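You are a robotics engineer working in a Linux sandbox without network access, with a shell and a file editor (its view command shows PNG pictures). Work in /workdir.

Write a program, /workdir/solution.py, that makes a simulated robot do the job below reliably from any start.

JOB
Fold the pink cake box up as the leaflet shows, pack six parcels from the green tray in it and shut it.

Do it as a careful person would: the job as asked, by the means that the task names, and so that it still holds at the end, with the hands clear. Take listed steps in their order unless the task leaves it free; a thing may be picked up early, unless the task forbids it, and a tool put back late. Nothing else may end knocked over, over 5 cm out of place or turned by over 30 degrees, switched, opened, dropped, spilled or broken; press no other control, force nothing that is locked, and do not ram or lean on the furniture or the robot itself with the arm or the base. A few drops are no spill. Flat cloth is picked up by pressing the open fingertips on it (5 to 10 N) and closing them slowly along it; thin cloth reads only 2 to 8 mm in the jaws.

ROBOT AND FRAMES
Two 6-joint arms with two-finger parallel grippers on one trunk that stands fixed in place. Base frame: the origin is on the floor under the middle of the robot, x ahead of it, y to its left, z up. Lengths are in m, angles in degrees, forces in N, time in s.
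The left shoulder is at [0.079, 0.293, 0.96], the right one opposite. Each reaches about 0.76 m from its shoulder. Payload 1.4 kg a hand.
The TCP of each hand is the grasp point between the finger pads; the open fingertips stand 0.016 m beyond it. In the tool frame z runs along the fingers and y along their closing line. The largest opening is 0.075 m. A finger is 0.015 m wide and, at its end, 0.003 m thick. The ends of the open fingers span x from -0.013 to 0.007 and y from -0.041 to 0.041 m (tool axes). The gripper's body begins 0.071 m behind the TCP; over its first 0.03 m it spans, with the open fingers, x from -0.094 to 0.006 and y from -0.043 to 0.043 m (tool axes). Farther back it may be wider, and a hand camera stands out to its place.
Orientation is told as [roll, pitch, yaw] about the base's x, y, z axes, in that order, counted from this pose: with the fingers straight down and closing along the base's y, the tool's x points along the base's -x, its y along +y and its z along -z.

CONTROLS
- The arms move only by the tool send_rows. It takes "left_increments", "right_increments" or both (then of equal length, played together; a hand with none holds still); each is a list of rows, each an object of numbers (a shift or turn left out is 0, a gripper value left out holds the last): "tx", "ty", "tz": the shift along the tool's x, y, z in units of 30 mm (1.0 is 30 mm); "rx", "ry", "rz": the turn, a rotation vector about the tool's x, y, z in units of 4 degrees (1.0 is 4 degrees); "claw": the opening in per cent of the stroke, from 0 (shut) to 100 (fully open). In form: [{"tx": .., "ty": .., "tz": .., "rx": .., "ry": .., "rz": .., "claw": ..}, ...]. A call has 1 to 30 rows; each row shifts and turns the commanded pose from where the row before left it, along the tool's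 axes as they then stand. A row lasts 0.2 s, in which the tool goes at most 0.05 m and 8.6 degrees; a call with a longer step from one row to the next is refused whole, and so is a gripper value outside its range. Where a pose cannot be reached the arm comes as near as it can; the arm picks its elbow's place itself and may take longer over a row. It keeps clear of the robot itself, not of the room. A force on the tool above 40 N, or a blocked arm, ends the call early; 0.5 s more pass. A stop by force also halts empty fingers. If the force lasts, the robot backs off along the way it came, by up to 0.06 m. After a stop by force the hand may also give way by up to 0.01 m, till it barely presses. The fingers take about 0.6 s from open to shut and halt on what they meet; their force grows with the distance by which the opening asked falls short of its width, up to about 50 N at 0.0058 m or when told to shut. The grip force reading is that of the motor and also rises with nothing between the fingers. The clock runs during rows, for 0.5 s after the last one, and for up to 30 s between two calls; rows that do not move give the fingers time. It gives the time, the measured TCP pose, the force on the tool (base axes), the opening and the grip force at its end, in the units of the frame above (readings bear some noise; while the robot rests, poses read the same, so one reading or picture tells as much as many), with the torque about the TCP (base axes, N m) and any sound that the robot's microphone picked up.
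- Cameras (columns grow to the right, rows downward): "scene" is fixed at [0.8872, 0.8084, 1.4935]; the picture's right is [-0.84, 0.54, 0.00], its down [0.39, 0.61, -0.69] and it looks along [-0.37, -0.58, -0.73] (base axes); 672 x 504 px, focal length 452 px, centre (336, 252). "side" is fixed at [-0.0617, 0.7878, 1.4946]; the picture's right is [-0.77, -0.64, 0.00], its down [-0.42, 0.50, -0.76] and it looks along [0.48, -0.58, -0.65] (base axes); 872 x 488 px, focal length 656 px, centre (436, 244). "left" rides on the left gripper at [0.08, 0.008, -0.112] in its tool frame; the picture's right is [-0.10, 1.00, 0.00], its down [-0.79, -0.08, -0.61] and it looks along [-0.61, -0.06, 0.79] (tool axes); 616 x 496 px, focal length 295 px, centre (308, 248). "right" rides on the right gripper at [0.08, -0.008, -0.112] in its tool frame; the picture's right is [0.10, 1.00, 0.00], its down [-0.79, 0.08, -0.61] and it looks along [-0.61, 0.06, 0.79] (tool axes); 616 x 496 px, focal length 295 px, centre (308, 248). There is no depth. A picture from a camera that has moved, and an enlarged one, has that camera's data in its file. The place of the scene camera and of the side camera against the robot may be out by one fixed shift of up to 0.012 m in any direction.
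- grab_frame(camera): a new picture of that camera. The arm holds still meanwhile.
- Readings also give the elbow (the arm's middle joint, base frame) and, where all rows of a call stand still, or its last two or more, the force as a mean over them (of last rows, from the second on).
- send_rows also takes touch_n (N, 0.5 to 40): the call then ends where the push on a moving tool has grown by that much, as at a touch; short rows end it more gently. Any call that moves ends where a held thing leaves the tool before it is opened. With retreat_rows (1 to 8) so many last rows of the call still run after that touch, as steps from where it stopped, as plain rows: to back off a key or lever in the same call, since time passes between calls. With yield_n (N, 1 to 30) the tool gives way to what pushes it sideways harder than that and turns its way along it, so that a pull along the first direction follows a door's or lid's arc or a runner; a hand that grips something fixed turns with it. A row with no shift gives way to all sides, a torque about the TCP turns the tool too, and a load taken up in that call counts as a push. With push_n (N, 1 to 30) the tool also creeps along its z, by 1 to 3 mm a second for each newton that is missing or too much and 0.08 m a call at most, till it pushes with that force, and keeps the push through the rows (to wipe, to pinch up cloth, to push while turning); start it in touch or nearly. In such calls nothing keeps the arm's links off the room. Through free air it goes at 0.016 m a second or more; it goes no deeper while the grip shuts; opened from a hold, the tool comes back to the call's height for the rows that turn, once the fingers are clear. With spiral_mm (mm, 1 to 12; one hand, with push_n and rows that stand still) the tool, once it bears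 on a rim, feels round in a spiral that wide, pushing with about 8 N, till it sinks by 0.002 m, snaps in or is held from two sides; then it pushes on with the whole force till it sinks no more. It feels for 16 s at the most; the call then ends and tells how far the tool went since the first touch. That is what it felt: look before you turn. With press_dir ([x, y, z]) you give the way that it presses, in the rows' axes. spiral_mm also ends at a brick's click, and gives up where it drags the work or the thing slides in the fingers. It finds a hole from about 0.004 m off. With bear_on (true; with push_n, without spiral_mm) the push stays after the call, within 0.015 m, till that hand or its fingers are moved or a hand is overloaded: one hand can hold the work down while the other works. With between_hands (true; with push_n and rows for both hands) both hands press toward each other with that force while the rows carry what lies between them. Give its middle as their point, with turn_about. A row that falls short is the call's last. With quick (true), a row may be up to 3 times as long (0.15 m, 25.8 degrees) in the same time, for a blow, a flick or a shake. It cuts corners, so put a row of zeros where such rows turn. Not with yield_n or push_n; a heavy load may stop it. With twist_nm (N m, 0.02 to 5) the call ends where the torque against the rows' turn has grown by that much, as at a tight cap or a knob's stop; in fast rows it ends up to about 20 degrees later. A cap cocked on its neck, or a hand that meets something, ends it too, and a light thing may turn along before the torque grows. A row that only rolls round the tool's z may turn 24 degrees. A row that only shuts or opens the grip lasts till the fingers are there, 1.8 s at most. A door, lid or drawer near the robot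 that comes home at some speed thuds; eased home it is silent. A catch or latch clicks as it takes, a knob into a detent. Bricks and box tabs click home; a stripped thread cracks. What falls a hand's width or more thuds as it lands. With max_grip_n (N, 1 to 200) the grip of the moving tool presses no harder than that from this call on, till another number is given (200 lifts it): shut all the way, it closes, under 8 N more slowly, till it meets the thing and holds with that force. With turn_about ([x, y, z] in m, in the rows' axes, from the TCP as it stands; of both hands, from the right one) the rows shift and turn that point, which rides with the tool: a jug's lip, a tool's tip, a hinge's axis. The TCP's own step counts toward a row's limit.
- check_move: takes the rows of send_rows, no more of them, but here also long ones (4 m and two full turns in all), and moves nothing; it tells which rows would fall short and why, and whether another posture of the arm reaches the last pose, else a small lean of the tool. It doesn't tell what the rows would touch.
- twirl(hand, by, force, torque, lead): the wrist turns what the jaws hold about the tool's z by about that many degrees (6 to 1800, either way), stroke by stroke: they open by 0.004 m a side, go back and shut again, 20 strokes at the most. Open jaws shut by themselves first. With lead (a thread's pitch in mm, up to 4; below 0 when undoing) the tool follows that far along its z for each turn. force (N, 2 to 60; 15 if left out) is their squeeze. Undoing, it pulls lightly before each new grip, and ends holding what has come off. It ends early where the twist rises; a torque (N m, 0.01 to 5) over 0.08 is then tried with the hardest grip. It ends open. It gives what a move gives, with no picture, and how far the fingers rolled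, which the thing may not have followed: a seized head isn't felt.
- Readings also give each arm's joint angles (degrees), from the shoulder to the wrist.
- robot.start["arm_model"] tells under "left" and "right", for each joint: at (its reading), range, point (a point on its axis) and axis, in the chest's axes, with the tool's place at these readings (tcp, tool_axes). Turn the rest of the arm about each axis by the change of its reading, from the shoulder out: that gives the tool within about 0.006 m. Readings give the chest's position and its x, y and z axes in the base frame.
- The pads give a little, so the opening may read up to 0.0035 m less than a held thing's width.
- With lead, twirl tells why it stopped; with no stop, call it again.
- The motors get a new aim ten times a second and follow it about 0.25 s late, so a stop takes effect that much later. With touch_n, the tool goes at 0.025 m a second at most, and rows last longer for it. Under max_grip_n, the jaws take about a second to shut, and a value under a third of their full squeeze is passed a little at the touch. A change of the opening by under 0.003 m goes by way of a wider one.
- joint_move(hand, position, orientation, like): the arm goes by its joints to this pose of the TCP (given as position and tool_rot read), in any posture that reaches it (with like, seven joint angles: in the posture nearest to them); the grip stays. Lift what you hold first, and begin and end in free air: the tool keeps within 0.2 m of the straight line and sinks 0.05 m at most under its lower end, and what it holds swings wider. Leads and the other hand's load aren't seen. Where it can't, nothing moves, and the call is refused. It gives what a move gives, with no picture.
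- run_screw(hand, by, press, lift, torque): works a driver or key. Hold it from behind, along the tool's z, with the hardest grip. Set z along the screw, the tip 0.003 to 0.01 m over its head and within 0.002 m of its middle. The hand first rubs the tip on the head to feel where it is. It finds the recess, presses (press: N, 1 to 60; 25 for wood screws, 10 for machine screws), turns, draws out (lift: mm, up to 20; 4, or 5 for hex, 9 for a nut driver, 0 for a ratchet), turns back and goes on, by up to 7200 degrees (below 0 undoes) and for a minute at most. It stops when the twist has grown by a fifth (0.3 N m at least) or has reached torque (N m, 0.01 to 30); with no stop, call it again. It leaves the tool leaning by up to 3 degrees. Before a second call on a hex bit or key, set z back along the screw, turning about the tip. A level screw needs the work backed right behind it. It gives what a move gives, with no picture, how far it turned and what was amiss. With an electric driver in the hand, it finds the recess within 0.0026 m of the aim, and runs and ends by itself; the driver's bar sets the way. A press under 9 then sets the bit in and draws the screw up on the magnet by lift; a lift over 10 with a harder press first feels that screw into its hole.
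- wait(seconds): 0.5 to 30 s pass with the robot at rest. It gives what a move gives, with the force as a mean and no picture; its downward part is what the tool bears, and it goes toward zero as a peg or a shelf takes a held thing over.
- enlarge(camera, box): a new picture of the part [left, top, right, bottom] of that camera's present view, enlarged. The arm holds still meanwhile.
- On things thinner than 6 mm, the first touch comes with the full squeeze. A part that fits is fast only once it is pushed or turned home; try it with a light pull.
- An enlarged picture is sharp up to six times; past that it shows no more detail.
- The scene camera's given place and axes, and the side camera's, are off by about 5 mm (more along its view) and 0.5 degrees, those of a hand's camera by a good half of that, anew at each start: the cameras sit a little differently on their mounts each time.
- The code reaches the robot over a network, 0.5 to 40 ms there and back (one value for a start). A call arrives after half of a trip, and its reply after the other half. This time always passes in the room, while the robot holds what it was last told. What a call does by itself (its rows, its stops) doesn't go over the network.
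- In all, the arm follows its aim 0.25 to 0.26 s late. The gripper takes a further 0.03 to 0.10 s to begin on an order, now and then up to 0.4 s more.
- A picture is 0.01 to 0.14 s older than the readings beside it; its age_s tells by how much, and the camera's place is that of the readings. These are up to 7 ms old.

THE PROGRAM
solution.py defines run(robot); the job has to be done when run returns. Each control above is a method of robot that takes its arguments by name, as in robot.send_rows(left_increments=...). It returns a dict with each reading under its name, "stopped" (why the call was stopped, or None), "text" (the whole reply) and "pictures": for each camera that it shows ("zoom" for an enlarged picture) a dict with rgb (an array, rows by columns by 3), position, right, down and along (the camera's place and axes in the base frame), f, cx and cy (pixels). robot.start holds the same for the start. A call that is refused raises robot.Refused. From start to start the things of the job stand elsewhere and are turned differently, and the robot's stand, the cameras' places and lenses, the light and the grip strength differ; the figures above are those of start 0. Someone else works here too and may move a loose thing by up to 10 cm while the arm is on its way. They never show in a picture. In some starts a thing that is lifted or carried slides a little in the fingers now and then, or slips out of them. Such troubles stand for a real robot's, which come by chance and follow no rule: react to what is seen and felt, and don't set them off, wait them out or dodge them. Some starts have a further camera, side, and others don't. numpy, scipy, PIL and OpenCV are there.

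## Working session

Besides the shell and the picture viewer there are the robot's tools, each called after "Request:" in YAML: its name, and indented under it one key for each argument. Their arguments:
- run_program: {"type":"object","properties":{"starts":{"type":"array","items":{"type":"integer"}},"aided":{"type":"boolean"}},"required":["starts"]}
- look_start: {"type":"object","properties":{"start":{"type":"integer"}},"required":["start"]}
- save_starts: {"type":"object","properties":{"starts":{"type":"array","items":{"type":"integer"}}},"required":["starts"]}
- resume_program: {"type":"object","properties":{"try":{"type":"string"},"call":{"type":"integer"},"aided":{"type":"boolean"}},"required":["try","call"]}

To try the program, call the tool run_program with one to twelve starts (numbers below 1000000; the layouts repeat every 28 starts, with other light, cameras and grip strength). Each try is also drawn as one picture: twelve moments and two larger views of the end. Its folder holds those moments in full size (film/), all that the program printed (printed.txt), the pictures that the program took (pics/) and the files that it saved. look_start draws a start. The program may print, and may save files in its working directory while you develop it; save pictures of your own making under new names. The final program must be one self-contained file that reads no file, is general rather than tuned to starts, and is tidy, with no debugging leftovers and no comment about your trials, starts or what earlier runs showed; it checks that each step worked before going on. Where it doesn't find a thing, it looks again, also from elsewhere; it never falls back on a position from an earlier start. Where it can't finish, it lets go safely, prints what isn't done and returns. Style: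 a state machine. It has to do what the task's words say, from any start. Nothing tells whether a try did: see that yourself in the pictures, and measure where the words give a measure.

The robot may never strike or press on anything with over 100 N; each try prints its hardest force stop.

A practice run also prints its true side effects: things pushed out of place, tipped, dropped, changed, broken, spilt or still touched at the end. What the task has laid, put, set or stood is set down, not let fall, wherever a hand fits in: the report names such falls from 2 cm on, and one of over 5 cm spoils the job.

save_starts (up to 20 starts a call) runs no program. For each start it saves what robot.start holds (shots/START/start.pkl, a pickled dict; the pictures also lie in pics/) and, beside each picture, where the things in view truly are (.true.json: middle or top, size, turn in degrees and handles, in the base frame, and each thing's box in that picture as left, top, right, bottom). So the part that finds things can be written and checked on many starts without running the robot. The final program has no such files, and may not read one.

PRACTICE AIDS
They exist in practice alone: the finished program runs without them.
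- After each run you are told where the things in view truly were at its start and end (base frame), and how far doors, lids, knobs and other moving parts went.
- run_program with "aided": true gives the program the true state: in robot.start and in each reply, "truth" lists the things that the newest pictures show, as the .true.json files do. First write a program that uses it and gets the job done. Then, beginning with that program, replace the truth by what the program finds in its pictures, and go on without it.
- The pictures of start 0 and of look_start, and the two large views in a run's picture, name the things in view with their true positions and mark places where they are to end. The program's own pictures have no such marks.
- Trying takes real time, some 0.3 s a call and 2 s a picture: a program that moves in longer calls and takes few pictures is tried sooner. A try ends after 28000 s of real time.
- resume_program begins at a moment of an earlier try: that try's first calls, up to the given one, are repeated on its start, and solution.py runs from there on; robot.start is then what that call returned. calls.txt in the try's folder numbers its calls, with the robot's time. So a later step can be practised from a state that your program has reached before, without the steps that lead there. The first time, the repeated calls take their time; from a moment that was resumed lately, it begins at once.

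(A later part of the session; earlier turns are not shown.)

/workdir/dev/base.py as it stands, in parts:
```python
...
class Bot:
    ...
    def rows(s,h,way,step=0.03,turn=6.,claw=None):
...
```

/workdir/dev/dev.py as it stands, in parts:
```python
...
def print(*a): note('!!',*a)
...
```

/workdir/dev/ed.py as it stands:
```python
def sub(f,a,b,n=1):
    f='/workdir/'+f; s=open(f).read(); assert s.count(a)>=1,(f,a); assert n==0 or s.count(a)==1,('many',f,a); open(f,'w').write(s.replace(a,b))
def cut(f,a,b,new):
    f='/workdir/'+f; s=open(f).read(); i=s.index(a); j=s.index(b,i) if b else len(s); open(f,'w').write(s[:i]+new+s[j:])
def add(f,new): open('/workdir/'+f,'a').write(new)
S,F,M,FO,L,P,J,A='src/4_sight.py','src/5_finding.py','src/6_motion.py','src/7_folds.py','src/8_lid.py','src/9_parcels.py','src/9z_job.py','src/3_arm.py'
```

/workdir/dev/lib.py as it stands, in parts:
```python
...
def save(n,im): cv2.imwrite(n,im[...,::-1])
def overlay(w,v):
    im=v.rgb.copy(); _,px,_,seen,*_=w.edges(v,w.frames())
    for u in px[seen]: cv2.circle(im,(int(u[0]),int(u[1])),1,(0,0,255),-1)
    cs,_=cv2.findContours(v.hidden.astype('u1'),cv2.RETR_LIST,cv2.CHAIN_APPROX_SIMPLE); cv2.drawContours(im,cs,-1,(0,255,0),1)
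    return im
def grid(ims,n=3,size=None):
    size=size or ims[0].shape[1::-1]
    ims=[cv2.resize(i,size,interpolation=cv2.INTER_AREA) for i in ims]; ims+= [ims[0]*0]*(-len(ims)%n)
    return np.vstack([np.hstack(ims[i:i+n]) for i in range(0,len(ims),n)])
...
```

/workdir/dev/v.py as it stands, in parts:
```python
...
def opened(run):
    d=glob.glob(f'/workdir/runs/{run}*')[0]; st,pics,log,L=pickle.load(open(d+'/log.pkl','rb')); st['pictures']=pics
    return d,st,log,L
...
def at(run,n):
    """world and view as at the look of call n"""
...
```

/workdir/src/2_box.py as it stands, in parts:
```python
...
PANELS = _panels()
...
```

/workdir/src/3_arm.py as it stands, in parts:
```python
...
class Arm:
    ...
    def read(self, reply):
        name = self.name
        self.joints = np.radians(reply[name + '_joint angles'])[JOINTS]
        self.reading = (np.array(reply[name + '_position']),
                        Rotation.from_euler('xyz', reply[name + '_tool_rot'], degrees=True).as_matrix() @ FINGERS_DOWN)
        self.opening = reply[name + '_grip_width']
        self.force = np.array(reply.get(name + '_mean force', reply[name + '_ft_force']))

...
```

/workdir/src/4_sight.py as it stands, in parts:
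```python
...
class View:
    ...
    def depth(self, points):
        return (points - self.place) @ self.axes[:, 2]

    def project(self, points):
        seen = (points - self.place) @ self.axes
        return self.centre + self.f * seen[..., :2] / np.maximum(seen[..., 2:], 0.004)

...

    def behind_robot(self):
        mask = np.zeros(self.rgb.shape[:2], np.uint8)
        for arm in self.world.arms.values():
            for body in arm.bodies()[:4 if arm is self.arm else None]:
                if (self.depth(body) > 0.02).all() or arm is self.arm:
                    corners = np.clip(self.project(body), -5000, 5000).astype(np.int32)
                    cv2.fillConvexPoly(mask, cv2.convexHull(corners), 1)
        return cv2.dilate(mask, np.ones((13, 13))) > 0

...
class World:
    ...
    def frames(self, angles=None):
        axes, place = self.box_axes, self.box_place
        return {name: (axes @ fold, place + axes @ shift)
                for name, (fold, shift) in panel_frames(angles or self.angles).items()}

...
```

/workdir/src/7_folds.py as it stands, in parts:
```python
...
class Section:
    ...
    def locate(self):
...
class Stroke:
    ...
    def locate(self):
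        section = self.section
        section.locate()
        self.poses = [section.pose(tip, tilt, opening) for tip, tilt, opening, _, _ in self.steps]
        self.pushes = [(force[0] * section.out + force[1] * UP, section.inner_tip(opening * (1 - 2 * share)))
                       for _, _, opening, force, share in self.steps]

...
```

```bash
cd /workdir; for k in 18 4 5 0; do echo == $k; grep -v "  see " runs/070_start$k/log.txt | cut -c1-175 | sed 's/stopped in row/r/; s/the force on the tool passed.*/F/'; done
```

```text
== 18
0 STATE survey t=0 [0 0 0] 
0 STATE calibrate t=0 [432 113   5] 
30 STATE near_side t=54 [427 114   5] 
45 STOP nip<fold_flap<raise_side<near_side r 4 (left hand): F
123 STATE far_side t=201 [405 195   6] nea=88 nfe=-12 nbe=-12
155 STOP nip<fold_flap<raise_side<far_side r 3 (left hand): F
249 STATE ears t=387 [401 225  -7] nea=87 far=88 ffe=-11 nbe=-12 fbe=-12
321 STATE front t=543 [407 231  -7] nea=88 far=88 nfe=89 nbe=89 fbe=90
353 STATE latch t=586 [410 232  -7] nea=88 rim=6 inn=14 fro=42 nfe=89 nbe=89 fbe=89
360 !! Trying to lock the inner wall: the box has moved
360 STATE recover t=595 [408 230  -7] nea=88 far=88 rim=6 inn=14 nfe=89 nbe=89 fbe=89
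366 STATE latch t=605 [408 234  -7] nea=88 far=88 inn=14 nfe=89 ffe=89 nbe=88 fbe=89
373 !! Trying to lock the inner wall: the box has moved
373 STATE recover t=617 [409 231  -7] nea=88 far=88 rim=6 inn=14 ffe=89 nbe=88 fbe=89
379 STATE latch t=627 [409 236  -6] nea=88 far=88 inn=14 nfe=89 ffe=89 nbe=88 fbe=89
398 !! Trying to lock the inner wall: the box has moved
398 STATE recover t=654 [399 236  -2] nea=88 far=88 rim=6 inn=14 nfe=89 nbe=88 fbe=89
404 STATE latch t=664 [397 238  -2] nea=88 far=88 inn=14 fro=41 nfe=89 nbe=88 fbe=89
422 !! Trying to lock the inner wall: the box has moved
422 END recover t=693
== 4
0 STATE survey t=0 [0 0 0] 
0 STATE calibrate t=0 [454   7  -5] 
30 STATE near_side t=53 [454  10  -6] 
135 STATE far_side t=219 [415 203  -5] nea=88 nfe=-13 nbe=-13
184 STOP nip<fold_flap<raise_side<far_side r 4 (left hand): F
261 STATE ears t=409 [369 229 -10] nea=87 far=89 ffe=-16 nbe=-13 fbe=-17
344 STATE front t=575 [396 223  -9] nea=89 far=89 nfe=89 nbe=89 fbe=89
375 STATE latch t=617 [397 223  -8] nea=89 far=89 rim=6 inn=13 fro=40 nbe=89 fbe=89
398 STOP roll_front<latch r 3 (left hand): the held thing left the tool; the comman
414 heard click, click press_rim<latch
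419 !! Trying to lock the inner wall: the box is not where it was
419 STATE recover t=676 [396 227  -9] nea=89 far=89 rim=86 inn=93 fro=89 nfe=90 ffe=90 nbe=88
422 STATE latch t=679 [403 226  -8] nea=89 rim=86 inn=93 fro=89 nfe=90 nbe=88 fbe=88
472 !! Trying to lock the inner wall: the box is not where it was
472 STATE recover t=746 [404 231  -9] nea=90 far=90 rim=93 inn=87 fro=89 nfe=90 ffe=90 nbe=88
475 STATE latch t=749 [406 232  -8] nea=90 rim=93 inn=87 fro=89 nfe=90 nbe=88 fbe=88
478 !! Trying to lock the inner wall: the box has moved
478 STATE recover t=754 [406 232  -8] nea=90 rim=93 inn=87 fro=89 nfe=90 nbe=88 fbe=88
483 STATE latch t=762 [406 233  -8] nea=90 rim=93 inn=87 fro=89 nfe=90 nbe=88 fbe=88
486 !! Trying to lock the inner wall: the box has moved
486 END recover t=766
== 5
0 STATE survey t=0 [0 0 0] 
0 STATE calibrate t=0 [510 239  15] 
31 STATE near_side t=54 [497 244  15] 
168 STATE far_side t=263 [431 255  12] nea=87 nfe=-10 nbe=-10
292 STATE ears t=452 [349 294  -8] nea=86 far=88 ffe=-11 nbe=-10 fbe=-11
373 STATE front t=618 [407 283 -10] nea=88 far=88 nfe=89 nbe=89 fbe=90
403 STATE latch t=660 [406 280  -9] nea=88 rim=9 inn=9 fro=41 nfe=89 nbe=88 fbe=90
427 STOP roll_front<latch r 3 (left hand): the held thing left the tool; the comman
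443 heard click, click press_rim<latch
448 STATE lid_flaps t=722 [411 285 -10] nea=89 far=89 rim=85 inn=94 fro=89 nfe=90 ffe=90 nbe=88
613 STATE back t=958 [398 220  -8] far=89 nw=90 fw=93 nbe=88 fbe=89 tuc=50
640 STATE count t=1024 [399 233  -8] nea=90 nw=90 fw=93 bac=42 nbe=89 fbe=90 tuc=60
660 STATE take t=1078 [399 233  -8] nea=90 nw=90 fw=93 bac=42 nbe=89 tuc=60
669 STATE put t=1099 [399 233  -8] nea=90 far=89 rim=84 inn=95 fro=89 nfe=90 ffe=90
672 !! Trying to pack the parcels: the box has moved
672 STATE recover t=1104 [399 233  -8] far=89 fw=93 rim=84 inn=95 bac=42 ffe=90 nbe=89 fbe=90
680 STATE put t=1117 [401 232  -8] nea=90 nw=90 rim=84 inn=95 bac=42 nfe=90 nbe=89
684 !! Trying to pack the parcels: the box has moved
684 STATE recover t=1125 [401 232  -8] far=89 fw=93 rim=84 bac=42 ffe=90 nbe=89 fbe=90
690 STATE put t=1135 [402 231  -8] nea=90 nw=90 rim=84 inn=95 bac=42 nfe=90 nbe=89
694 !! Trying to pack the parcels: the box has moved
694 STATE recover t=1144 [402 231  -8] far=89 fw=93 rim=84 bac=42 ffe=90 nbe=89 fbe=90
700 STATE put t=1154 [401 232  -8] nea=90 nw=90 rim=84 inn=95 bac=42 nfe=90 nbe=89
704 !! Trying to pack the parcels: the box has moved
704 END recover t=1162
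== 0
0 STATE survey t=0 [0 0 0] 
0 STATE calibrate t=0 [492 284 -14] 
31 STATE near_side t=56 [488 288 -13] 
86 STOP nip<fold_flap<raise_side<near_side r 3 (left hand): F
102 STOP nip<fold_flap<raise_side<near_side r 4 (left hand): F
194 STATE far_side t=295 [460 272 -21] nea=88 nfe=-12 nbe=-12
303 STATE ears t=466 [409 263  -9] nea=87 far=88 ffe=-13 nbe=-12 fbe=-13
375 STATE front t=620 [413 266  -9] nea=88 far=89 nfe=89 nbe=89 fbe=90
406 STATE latch t=663 [414 270 -10] nea=88 rim=10 inn=8 fro=43 nfe=89 nbe=88 fbe=89
460 STATE lid_flaps t=732 [399 264  -7] nea=87 far=88 rim=19 inn=5 fro=13 nfe=88 ffe=88 nbe=88
548 STOP nip<fold_flap<lid_flaps r 10 (left hand): the held thing left the tool; the comma
626 STATE back t=964 [398 220  -6] far=88 nw=92 fw=97 nbe=88 fbe=89 tuc=42
643 !! Trying to fold the back wall: the box is not where it was
643 STATE recover t=999 [399 220  -5] nea=88 far=88 rim=20 inn=5 fro=15 nfe=87 ffe=88 tuc=60
652 STATE back t=1015 [397 224  -6] nea=88 far=88 nw=91 bac=10 nfe=87 nbe=88 fbe=89 lid=10
665 STATE count t=1056 [397 225  -6] nea=88 nw=91 fw=97 bac=38 nbe=89 fbe=89 lid=11 tuc=60
677 STATE take t=1082 [397 225  -6] nw=91 fw=97 inn=5 bac=38 nbe=89 lid=11 tuc=60
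687 STATE put t=1100 [397 225  -6] nea=88 far=88 rim=20 inn=5 fro=15 nfe=87 ffe=88
695 STATE take t=1113 [398 223  -6] nea=88 far=88 fw=97 bac=38 ffe=88 nbe=89 fbe=89 lid=11
698 !! Trying to pack the parcels: a parcel is not where it was
698 STATE recover t=1120 [398 223  -6] nea=88 far=88 rim=20 inn=5 fro=15 nfe=87 ffe=88
703 STATE count t=1127 [397 223  -6] nea=88 nw=91 fw=97 bac=38 nbe=89 fbe=89 lid=11 tuc=60
726 STATE take t=1178 [397 223  -6] nea=88 nw=91 fw=97 bac=38 nbe=89 lid=11 tuc=60
728 OUT OF REACH travel<take_parcel<take
729 !! Trying to pack the parcels: the left hand was stopped on its way (the arm did not follow)
729 STATE recover t=1187 [397 223  -6] nea=88 far=88 rim=20 inn=5 fro=15 nfe=87 ffe=88
732 STATE count t=1191 [397 223  -6] nea=88 nw=91 fw=97 bac=38 nbe=89 fbe=89 lid=11 tuc=60
755 STATE take t=1242 [397 223  -6] nea=88 nw=91 fw=97 bac=38 nbe=89 lid=11 tuc=60
765 STATE put t=1259 [397 223  -6] nea=88 far=88 rim=20 inn=5 fro=15 nfe=87 ffe=88
774 STATE take t=1272 [402 227  -4] nea=88 far=88 nw=91 bac=38 nfe=87 nbe=89 fbe=89 lid=11
783 STATE put t=1286 [402 227  -4] far=88 rim=20 inn=5 fro=15 nfe=87 ffe=88 fbe=89
792 STATE take t=1298 [400 228  -5] nea=88 far=88 fw=97 bac=38 ffe=88 nbe=89 fbe=89 lid=11
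801 STATE put t=1312 [400 228  -5] nea=88 far=88 rim=20 inn=5 fro=15 nfe=87 ffe=88
804 !! Trying to pack the parcels: the box has moved
804 END recover t=1316
```

```bash
cd /workdir && for k in 18 0 5 4; do ls -l --time-style=+%H:%M:%S runs/070_start$k/{solution.py,log.txt,film.png} | awk '{printf "%s %s  ",$6,$7}'; echo; done; for k in 18 4 5 0; do echo == $k; awk '/STATE near_side/{p=1} /STATE ears/{p=0} p' runs/070_start$k/log.txt | grep "see s\|STOP\|BAD" | sed 's/ nfe.*//; s/ ffe.*//; s/ fbe.*//; s/ nbe.*//; s/see s//; s/d \[.*\] e \[.*\]//; s/stopped in.*//; s/<.*//' | awk '{printf "%s %s %s %s| ",$1,$2,$4,$5}'; echo; done
```

```text
00:00:00 runs/070_start18/film.png  08:46:47 runs/070_start18/log.txt  08:29:33 runs/070_start18/solution.py  
00:00:00 runs/070_start0/film.png  09:04:09 runs/070_start0/log.txt  08:29:31 runs/070_start0/solution.py  
00:00:00 runs/070_start5/film.png  09:01:04 runs/070_start5/log.txt  08:29:34 runs/070_start5/solution.py  
00:00:00 runs/070_start4/film.png  08:48:51 runs/070_start4/log.txt  08:29:33 runs/070_start4/solution.py  
== 18
45 STOP  | 52 look_across nea=21(21) | 66 look_across nea=31(33) | 81 look_across nea=48(46) | 102 look_across nea=82(82) | 123 look_across nea=87(88) | 146 look_across far=21(20) | 155 STOP  | 162 look_across far=19(21) | 177 look_across far=21(26) | 192 look_across far=34(36) | 207 look_across far=60(60) | 228 look_across far=85(83) | 249 look_across far=89(88) | 
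== 4
50 look_across nea=21(22) | 64 look_across nea=35(33) | 79 look_across nea=41(40) | 94 look_across nea=51(50) | 114 look_across nea=85(85) | 135 look_across nea=89(88) | 159 look_across far=21(21) | 173 look_across far=8(24) | 184 STOP  | 191 look_across far=24(25) | 205 look_across far=33(34) | 220 look_across far=51(48) | 241 look_across far=86(84) | 261 look_across far=91(89) | 
== 5
52 look_across nea=17(17) | 66 look_across nea=18(18) | 81 look_across nea=31(28) | 95 look_across nea=32(29) | 110 look_across nea=44(41) | 127 look_across nea=65(62) | 148 look_across nea=84(84) | 168 look_across nea=87(87) | 192 look_across far=20(21) | 206 look_across far=23(25) | 221 look_across far=33(32) | 235 look_across far=37(34) | 251 look_across far=58(56) | 272 look_across far=84(84) | 292 look_across far=87(88) | 
== 0
52 look_across nea=5(5) | 64 look_across nea=18(18) | 79 look_across nea=17(22) | 86 STOP  | 95 look_across nea=18(25) | 102 STOP  | 110 look_across nea=17(25) | 124 look_across nea=15(25) | 139 look_across nea=29(32) | 154 look_across nea=56(54) | 175 look_across nea=84(83) | 194 look_across nea=89(88) | 219 look_across far=18(20) | 233 look_across far=28(27) | 248 look_across far=33(33) | 262 look_across far=59(59) | 283 look_across far=85(84) | 303 look_across far=89(88) | 
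```

```bash
cd /workdir && awk '$1>=340 && $1<=380' runs/070_start18/log.txt | cut -c1-130; echo; awk '$1>=375 && $1<=425' runs/070_start4/log.txt | cut -c1-130; echo;  awk '$1>=660 && $1<=684' runs/070_start5/log.txt | cut -c1-130; echo; awk '$1>=406 && $1<=470 || $1>=626 && $1<=665 || $1>=687 && $1<=704' runs/070_start0/log.txt | cut -c1-130
```

```text
341   see r lift_front 0.49/244  d [0 0 0] e [-5  1  0] rim=-2(4) inn=24(12)
352   see r lift_front 0.38/300  d [1 0 0] e [-4  1 -1] fro=43(42) rim=-1(6) inn=22(14)
353   see s lift_front 0.38/110  d [0 0 0] e [-4  2 -1] fro=43(42) rim=-1(6) inn=22(14)
353 STATE latch t=586 [410 232  -7] nea=88 rim=6 inn=14 fro=42 nfe=89 nbe=89 fbe=89
356   see l pin 0.50/290  d [-2 -1  0] e [-6  0 -1] fro=43(42) rim=-0(6)
360   see r roll_front 0.36/153 BAD d [0 0 0] e [-6  0 -1] fro=43 rim=-0(6)
360 !! Trying to lock the inner wall: the box has moved
360 STATE recover t=595 [408 230  -7] nea=88 far=88 rim=6 inn=14 nfe=89 nbe=89 fbe=89
366   see l find_box 0.67/462  d [0 4 0] e [-7  3  0] fro=43
366 STATE latch t=605 [408 234  -7] nea=88 far=88 inn=14 nfe=89 ffe=89 nbe=88 fbe=89
369   see l pin 0.58/187  d [ 1 -3  0] e [-6  0  0] fro=42(41)
373   see r roll_front 0.36/105 BAD d [0 0 0] e [-6  0  0] fro=42
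373 !! Trying to lock the inner wall: the box has moved
373 STATE recover t=617 [409 231  -7] nea=88 far=88 rim=6 inn=14 ffe=89 nbe=88 fbe=89
379   see l find_box 0.58/456  d [0 5 0] e [-6  3  0] fro=42
379 STATE latch t=627 [409 236  -6] nea=88 far=88 inn=14 nfe=89 ffe=89 nbe=88 fbe=89

375   see s lift_front 0.20/111 BAD d [0 0 0] e [ 4 -7  0] fro=42(40)
375 STATE latch t=617 [397 223  -8] nea=89 far=89 rim=6 inn=13 fro=40 nbe=89 fbe=89
378   see l pin 0.56/180  d [-2  3 -1] e [ 2 -4 -1] fro=42(40)
382   see r roll_front 0.62/99  d [ 0 -3  0] e [ 2 -7 -1] fro=42
392   see l roll_front 0.34/119 BAD d [0 0 0] e [ 8 -2 -5] rim=90(56) inn=15(31)
398 STOP roll_front<latch stopped in row 3 (left hand): the held thing left the tool; the comman
414 heard click, click press_rim<latch
419   see l latch 0.31/167 BAD d [0 0 0] e [-5 -3 -1]
419 !! Trying to lock the inner wall: the box is not where it was
419 STATE recover t=676 [396 227  -9] nea=89 far=89 rim=86 inn=93 fro=89 nfe=90 ffe=90 nbe=88
422   see l find_box 0.50/428  d [ 8 -1  0] e [ 2 -4  0]
422 STATE latch t=679 [403 226  -8] nea=89 rim=86 inn=93 fro=89 nfe=90 nbe=88 fbe=88
425   see l pin 0.41/200  d [ 0 -2  0] e [ 2 -6 -1]

660 STATE take t=1078 [399 233  -8] nea=90 nw=90 fw=93 bac=42 nbe=89 tuc=60
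669 STATE put t=1099 [399 233  -8] nea=90 far=89 rim=84 inn=95 fro=89 nfe=90 ffe=90
672   see l put_parcel 0.22/158 BAD d [0 0 0] e [-6  8  0] bac=57(42)
672 !! Trying to pack the parcels: the box has moved
672 STATE recover t=1104 [399 233  -8] far=89 fw=93 rim=84 inn=95 bac=42 ffe=90 nbe=89 fbe=90
677   see l find_box 0.26/299 BAD d [0 0 0] e [-6  8  0] bac=57(42)
677   see l find_box 0.16/170 BAD d [0 0 0] e [-6  8  0] bac=57(42)
680   see l find_box 0.46/224  d [ 2 -1  0] e [-4  7  0] bac=56(42)
680 STATE put t=1117 [401 232  -8] nea=90 nw=90 rim=84 inn=95 bac=42 nfe=90 nbe=89
684   see l put_parcel 0.27/162 BAD d [0 0 0] e [-4  7  0] bac=56(42)
684 !! Trying to pack the parcels: the box has moved
684 STATE recover t=1125 [401 232  -8] far=89 fw=93 rim=84 bac=42 ffe=90 nbe=89 fbe=90

406   see s lift_front 0.48/284  d [-3 -1  0] e [-11   0   0] fro=43(43) inn=15(8)
406 STATE latch t=663 [414 270 -10] nea=88 rim=10 inn=8 fro=43 nfe=89 nbe=88 fbe=89
409   see l pin 0.55/211  d [-2  2 -1] e [-13   1   0] fro=43(43) inn=15(8)
413   see r roll_front 0.58/180  d [ -3 -12   1] e [-16 -11   1] fro=43 inn=15(8)
423   see l roll_front 0.17/135 BAD d [0 0 0] e [ 30 -15 -28] fro=90(54) rim=90(26) inn=15(5)
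459   see l latch 0.45/152  d [-10   8   2] e [-9  4  0] fro=94(13) rim=84(19) inn=96(5)
460   see s latch 0.41/328  d [ 0 -2  0] e [-10   2   0] fro=93(13) rim=86(19) inn=99(5)
460 STATE lid_flaps t=732 [399 264  -7] nea=87 far=88 rim=19 inn=5 fro=13 nfe=88 ffe=88 nbe=88
463   see l slide_box 0.42/163  d [2 0 0] e [-8  1  1] fro=90(13) rim=86(19) inn=99(5)
626   see s look_across 0.48/187  d [0 0 0] e [-9  2  0] tuc=47(42)
626 STATE back t=964 [398 220  -6] far=88 nw=92 fw=97 nbe=88 fbe=89 tuc=42
629   see r pin 0.51/209  d [-2  0  0] e [-12   2   0] fro=90(15) rim=86(20)
633   see l lift_lid 0.49/307  d [3 0 1] e [-8  2  1] fro=90(15) rim=85(20) inn=98(5)
643   see l lift_lid 0.31/267 BAD d [0 0 0] e [-9 -3  1] fro=90(15) rim=85(20) inn=98(5) bac=20
643 !! Trying to fold the back wall: the box is not where it was
643 STATE recover t=999 [399 220  -5] nea=88 far=88 rim=20 inn=5 fro=15 nfe=87 ffe=88 tuc=60
649   see l find_box 0.26/438 BAD d [0 0 0] e [-9 -3  1] bac=20(10) lid=3(10)
649   see l find_box 0.19/366 BAD d [0 0 0] e [-9 -3  1] bac=20(10) lid=3(10)
652   see l find_box 0.58/256  d [-1  4  0] e [-11   1   0] bac=26(10) lid=3(10)
652 STATE back t=1015 [397 224  -6] nea=88 far=88 nw=91 bac=10 nfe=87 nbe=88 fbe=89 lid=10
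655   see r pin 0.56/207  d [-1  0  0] e [-11   1   0] fro=90(15) rim=85(20) inn=98(5) bac=14
665   see l find_box 0.40/415  d [0 1 0] e [-11   2   0] bac=44(38) lid=3(11)
665 STATE count t=1056 [397 225  -6] nea=88 nw=91 fw=97 bac=38 nbe=89 fbe=89 lid=11 tuc=60
687 STATE put t=1100 [397 225  -6] nea=88 far=88 rim=20 inn=5 fro=15 nfe=87 ffe=88
690   see l put_parcel 0.43/161  d [ 1 -2  0] e [-10   0   0] lid=4(11)
695 STATE take t=1113 [398 223  -6] nea=88 far=88 fw=97 bac=38 ffe=88 nbe=89 fbe=89 lid=11
698 !! Trying to pack the parcels: a parcel is not where it was
698 STATE recover t=1120 [398 223  -6] nea=88 far=88 rim=20 inn=5 fro=15 nfe=87 ffe=88
703   see l find_box 0.40/366  d [-1  0  0] e [-11   0   0] lid=4(11)
703 STATE count t=1127 [397 223  -6] nea=88 nw=91 fw=97 bac=38 nbe=89 fbe=89 lid=11 tuc=60
```

```bash
cd /workdir && cat > dev/pic.py <<'E'
"""pic.py run:n ... -> /tmp/a.png with the model's edges before the fit"""
__name__='x'
exec(open('/workdir/dev/v.py').read())
ims=[]
for a in sys.argv[1:]:
    r,n=a.split(':'); w,v,e=at(r.replace('_','_start'),int(n)); im=overlay(w,v); cv2.putText(im,a,(5,25),0,.8,(255,255,0),2); ims.append(im)
save('/tmp/a.png',grid(ims,3,(560,450)))
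E
python3 dev/pic.py 070_18:360 070_4:419 070_5:672 070_0:459 070_0:643 070_0:804
```

```text
(no output)
```

View /tmp/a.png

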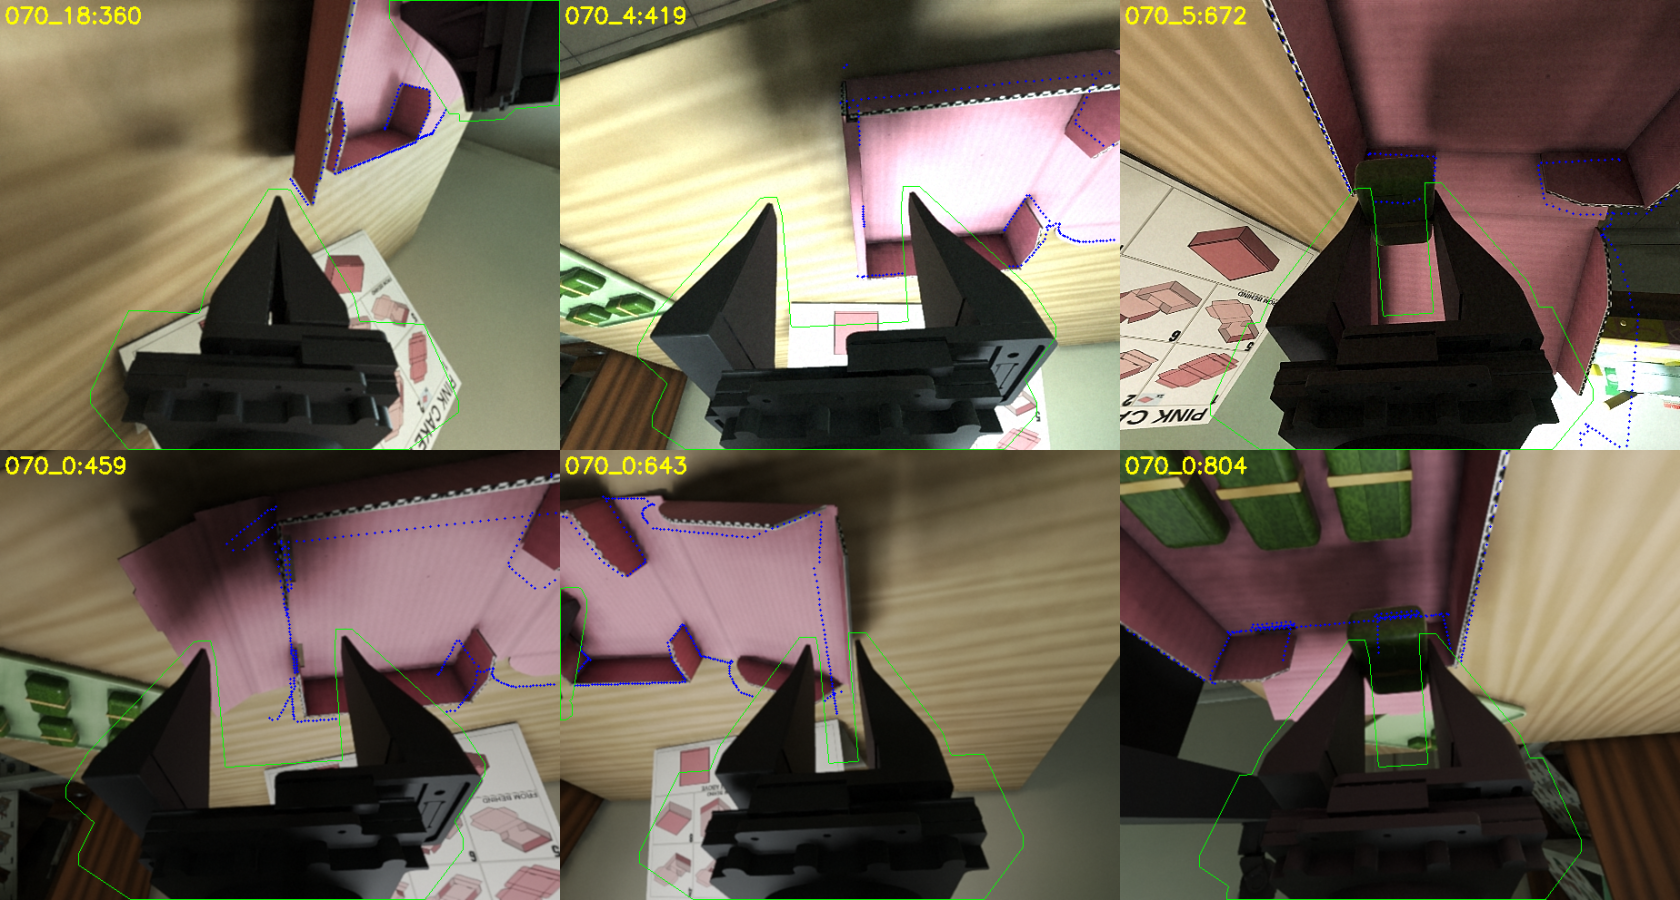

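```bash
cd /workdir && cat src/5_finding.py | head -60; python3 - <<'E'
exec(open('/workdir/dev/ed.py').read())
sub(S,'''    def behind_robot(self):''','''    def silhouette(self, frames, shrink=1):
        """Which pixels these panels cover, in a picture made smaller by this factor."""
        mask = np.zeros(np.array(self.hidden.shape) // shrink, np.uint8)
        for name, (fold, shift) in frames.items():
            corners = PANELS[name][3] @ fold[:, :2].T + shift
            depths = self.depth(corners) - 0.02
            if depths.min() < 0:
                corners = np.array([point for a, b, da, db in zip(corners, np.roll(corners, -1, 0), depths, np.roll(depths, -1))
                                    for point in [a] * int(da > 0) + ([a + (b - a) * da / (da - db)] if da * db < 0 else [])])
            if len(corners):
                cv2.fillPoly(mask, [np.round(16 * (self.project(corners) / shrink - 0.5)).astype(np.int32)], 1, shift=4)
        return mask

    def behind_robot(self):''')
E
cat > /tmp/a.py <<'E'
__name__='x'
exec(open('/workdir/dev/v.py').read())
for run in ('070_start0','070_start4','070_start5','070_start18','069_start23'):
    d,st,log,L=opened(run); rows={'l':[],'r':[],'s':[]}
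    for k,l in enumerate(L[1:-1],1):
        if l['fit'][0]<.6 or k%3: continue
        w,v,e=at(run,l['n']); nx=[x for x in log if x['n']==l['n']+1]
        if not nx: continue
        w.state[:]=nx[0]['state']; v.locate(); m=v.silhouette(w.frames()); mg=cv2.GaussianBlur(v.log@np.float32([1,-2,1]),(0,0),1.5)
        i=(cv2.erode(m,np.ones((15,15)))>0)&~v.hidden; o=(cv2.dilate(m,np.ones((15,15)))==0)&~v.hidden
        if i.sum()>500 and o.sum()>500: rows[l['cam'][0]].append(np.r_[np.percentile(mg[i],[2,10,50]),np.percentile(mg[o],[50,90,97])])
    for c,r in rows.items():
        if r: print(run,c,len(r),'median',np.median(r,0),'worst',np.r_[np.min(r,0)[:3],np.max(r,0)[3:]])
E
python3 /tmp/a.py
```

```text
# ---------------------------------------------------------------- finding things in maps of the table
TRAY = mm(200, 260, 12)
PARCEL = mm(64, 36, 19)
PARCEL_LEVEL = TABLE + 0.0035 + PARCEL[2] / 2


def level_grid(low, high, pitch, height):
    """Points of a map, rows along x and columns along y."""
    x, y = np.meshgrid(*(np.arange(a, b, pitch) for a, b in zip(low, high)), indexing='ij')
    return np.stack([x, y, np.full_like(x, height)], -1)


def seen_from_above(view, grid):
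    """The logarithms of red, green and blue at the points of a map, and which of them the view shows."""
    return (*np.moveaxis(sample(view.log, view.project(grid)), -1, 0),
            view.shows(grid.reshape(-1, 3)).reshape(grid.shape[:2]))


def rectangle(size):
    return np.array([(-1, -1), (1, -1), (1, 1), (-1, 1)]) * size[:2] / 2


def stencil(outlines, yaw, pitch, half):
    shape = np.zeros((2 * half + 1,) * 2, np.uint8)
    for outline in outlines:
        corners = outline @ about(UP, yaw)[:2, :2].T / pitch + half
        cv2.fillPoly(shape, [np.round(corners[:, ::-1] * 16).astype(np.int32)], 1, shift=4)
    return shape.astype(np.float32)


def find_shape(views, colour, outlines, height, yaws, pitch=0.005):
    """Place, turn and quality of a flat shape's best match in a map of where its colour is."""
    grid = level_grid((0.1, -0.8), (1.0, 0.9), pitch, height)
    votes = sum(np.clip(colour(red, green, blue), -1, 1) * shown for red, green, blue, shown in
                (seen_from_above(view, grid) for view in views))
    half, best = int(max(np.linalg.norm(o, axis=1).max() for o in outlines) / pitch) + 5, (-np.inf,)
    padded = np.pad(np.clip(votes, -1, 1).astype(np.float32), half)
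    for yaw in yaws:
        shape = stencil(outlines, yaw, pitch, half)
        weights = 2 * shape - cv2.dilate(shape, np.ones((9, 9)))
        scores = cv2.matchTemplate(padded, weights, cv2.TM_CCORR) / np.abs(weights).sum()
        if scores.max() > best[0]:
            best = scores.max(), grid[np.unravel_index(scores.argmax(), scores.shape)], yaw
    return best[1], best[2], best[0]


def find_blank(views):
    def pink(red, green, blue):
        return np.where(green > np.log(262), (blue - green + 0.05) / 0.05, np.minimum(blue - green + 0.08, red - green - 0.05) / 0.1)

    return find_shape(views, pink, [panel[3] for panel in PANELS.values()], TABLE + CARD, range(-180, 180, 3))


def find_tray(views):
    def green_tint(red, green, blue):
        return np.minimum(green - red - 0.01, green - blue - 0.03) / 0.08

    return find_shape(views, green_tint, [rectangle(TRAY)], TABLE + TRAY[2], range(0, 180, 3))
070_start0 l 20 median [ 0.22  0.23  0.26 -0.12 -0.01  0.21] worst [ 0.21  0.22  0.23 -0.06  0.38  0.41]
070_start0 r 3 median [ 0.22  0.23  0.25 -0.13 -0.01  0.12] worst [ 0.15  0.17  0.24 -0.11  0.09  0.38]
070_start0 s 5 median [ 0.2   0.22  0.3  -0.15 -0.09  0.  ] worst [ 0.    0.21  0.24 -0.12 -0.01  0.04]
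070_start4 l 16 median [-0.    0.    0.13 -0.16 -0.01  0.  ] worst [-0.01 -0.    0.   -0.01  0.17  0.28]
070_start4 r 4 median [ 0.2   0.21  0.25 -0.18 -0.13 -0.04] worst [ 0.12  0.16  0.22 -0.17 -0.1  -0.03]
070_start4 s 4 median [ 0.18  0.19  0.24 -0.14 -0.06  0.24] worst [ 0.17  0.18  0.2  -0.14 -0.06  0.24]
070_start5 l 31 median [ 0.28  0.33  0.35 -0.16 -0.08 -0.01] worst [-0.01  0.22  0.34 -0.11  0.33  0.37]
070_start5 r 3 median [ 0.27  0.31  0.35 -0.18 -0.08  0.01] worst [ 0.21  0.31  0.34 -0.17 -0.06  0.09]
070_start5 s 2 median [ 0.19  0.33  0.36 -0.13 -0.07 -0.01] worst [ 0.16  0.33  0.36 -0.13 -0.04 -0.  ]
070_start18 l 19 median [ 0.23  0.25  0.3  -0.14  0.    0.37] worst [ 0.14  0.21  0.23 -0.07  0.4   0.41]
070_start18 r 3 median [ 0.19  0.23  0.31 -0.19 -0.09 -0.04] worst [ 0.17  0.2   0.28 -0.15 -0.08  0.09]
070_start18 s 2 median [ 0.21  0.22  0.27 -0.15  0.04  0.2 ] worst [ 0.21  0.22  0.25 -0.15  0.09  0.38]
069_start23 l 17 median [ 0.13  0.16  0.23 -0.12 -0.01  0.  ] worst [ 0.06  0.07  0.18 -0.07  0.    0.26]
069_start23 r 1 median [ 0.2   0.22  0.24 -0.13 -0.    0.18] worst [ 0.2   0.22  0.24 -0.13 -0.    0.18]
069_start23 s 1 median [ 0.21  0.21  0.23 -0.11 -0.07 -0.06] worst [ 0.21  0.21  0.23 -0.11 -0.07 -0.06]
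```

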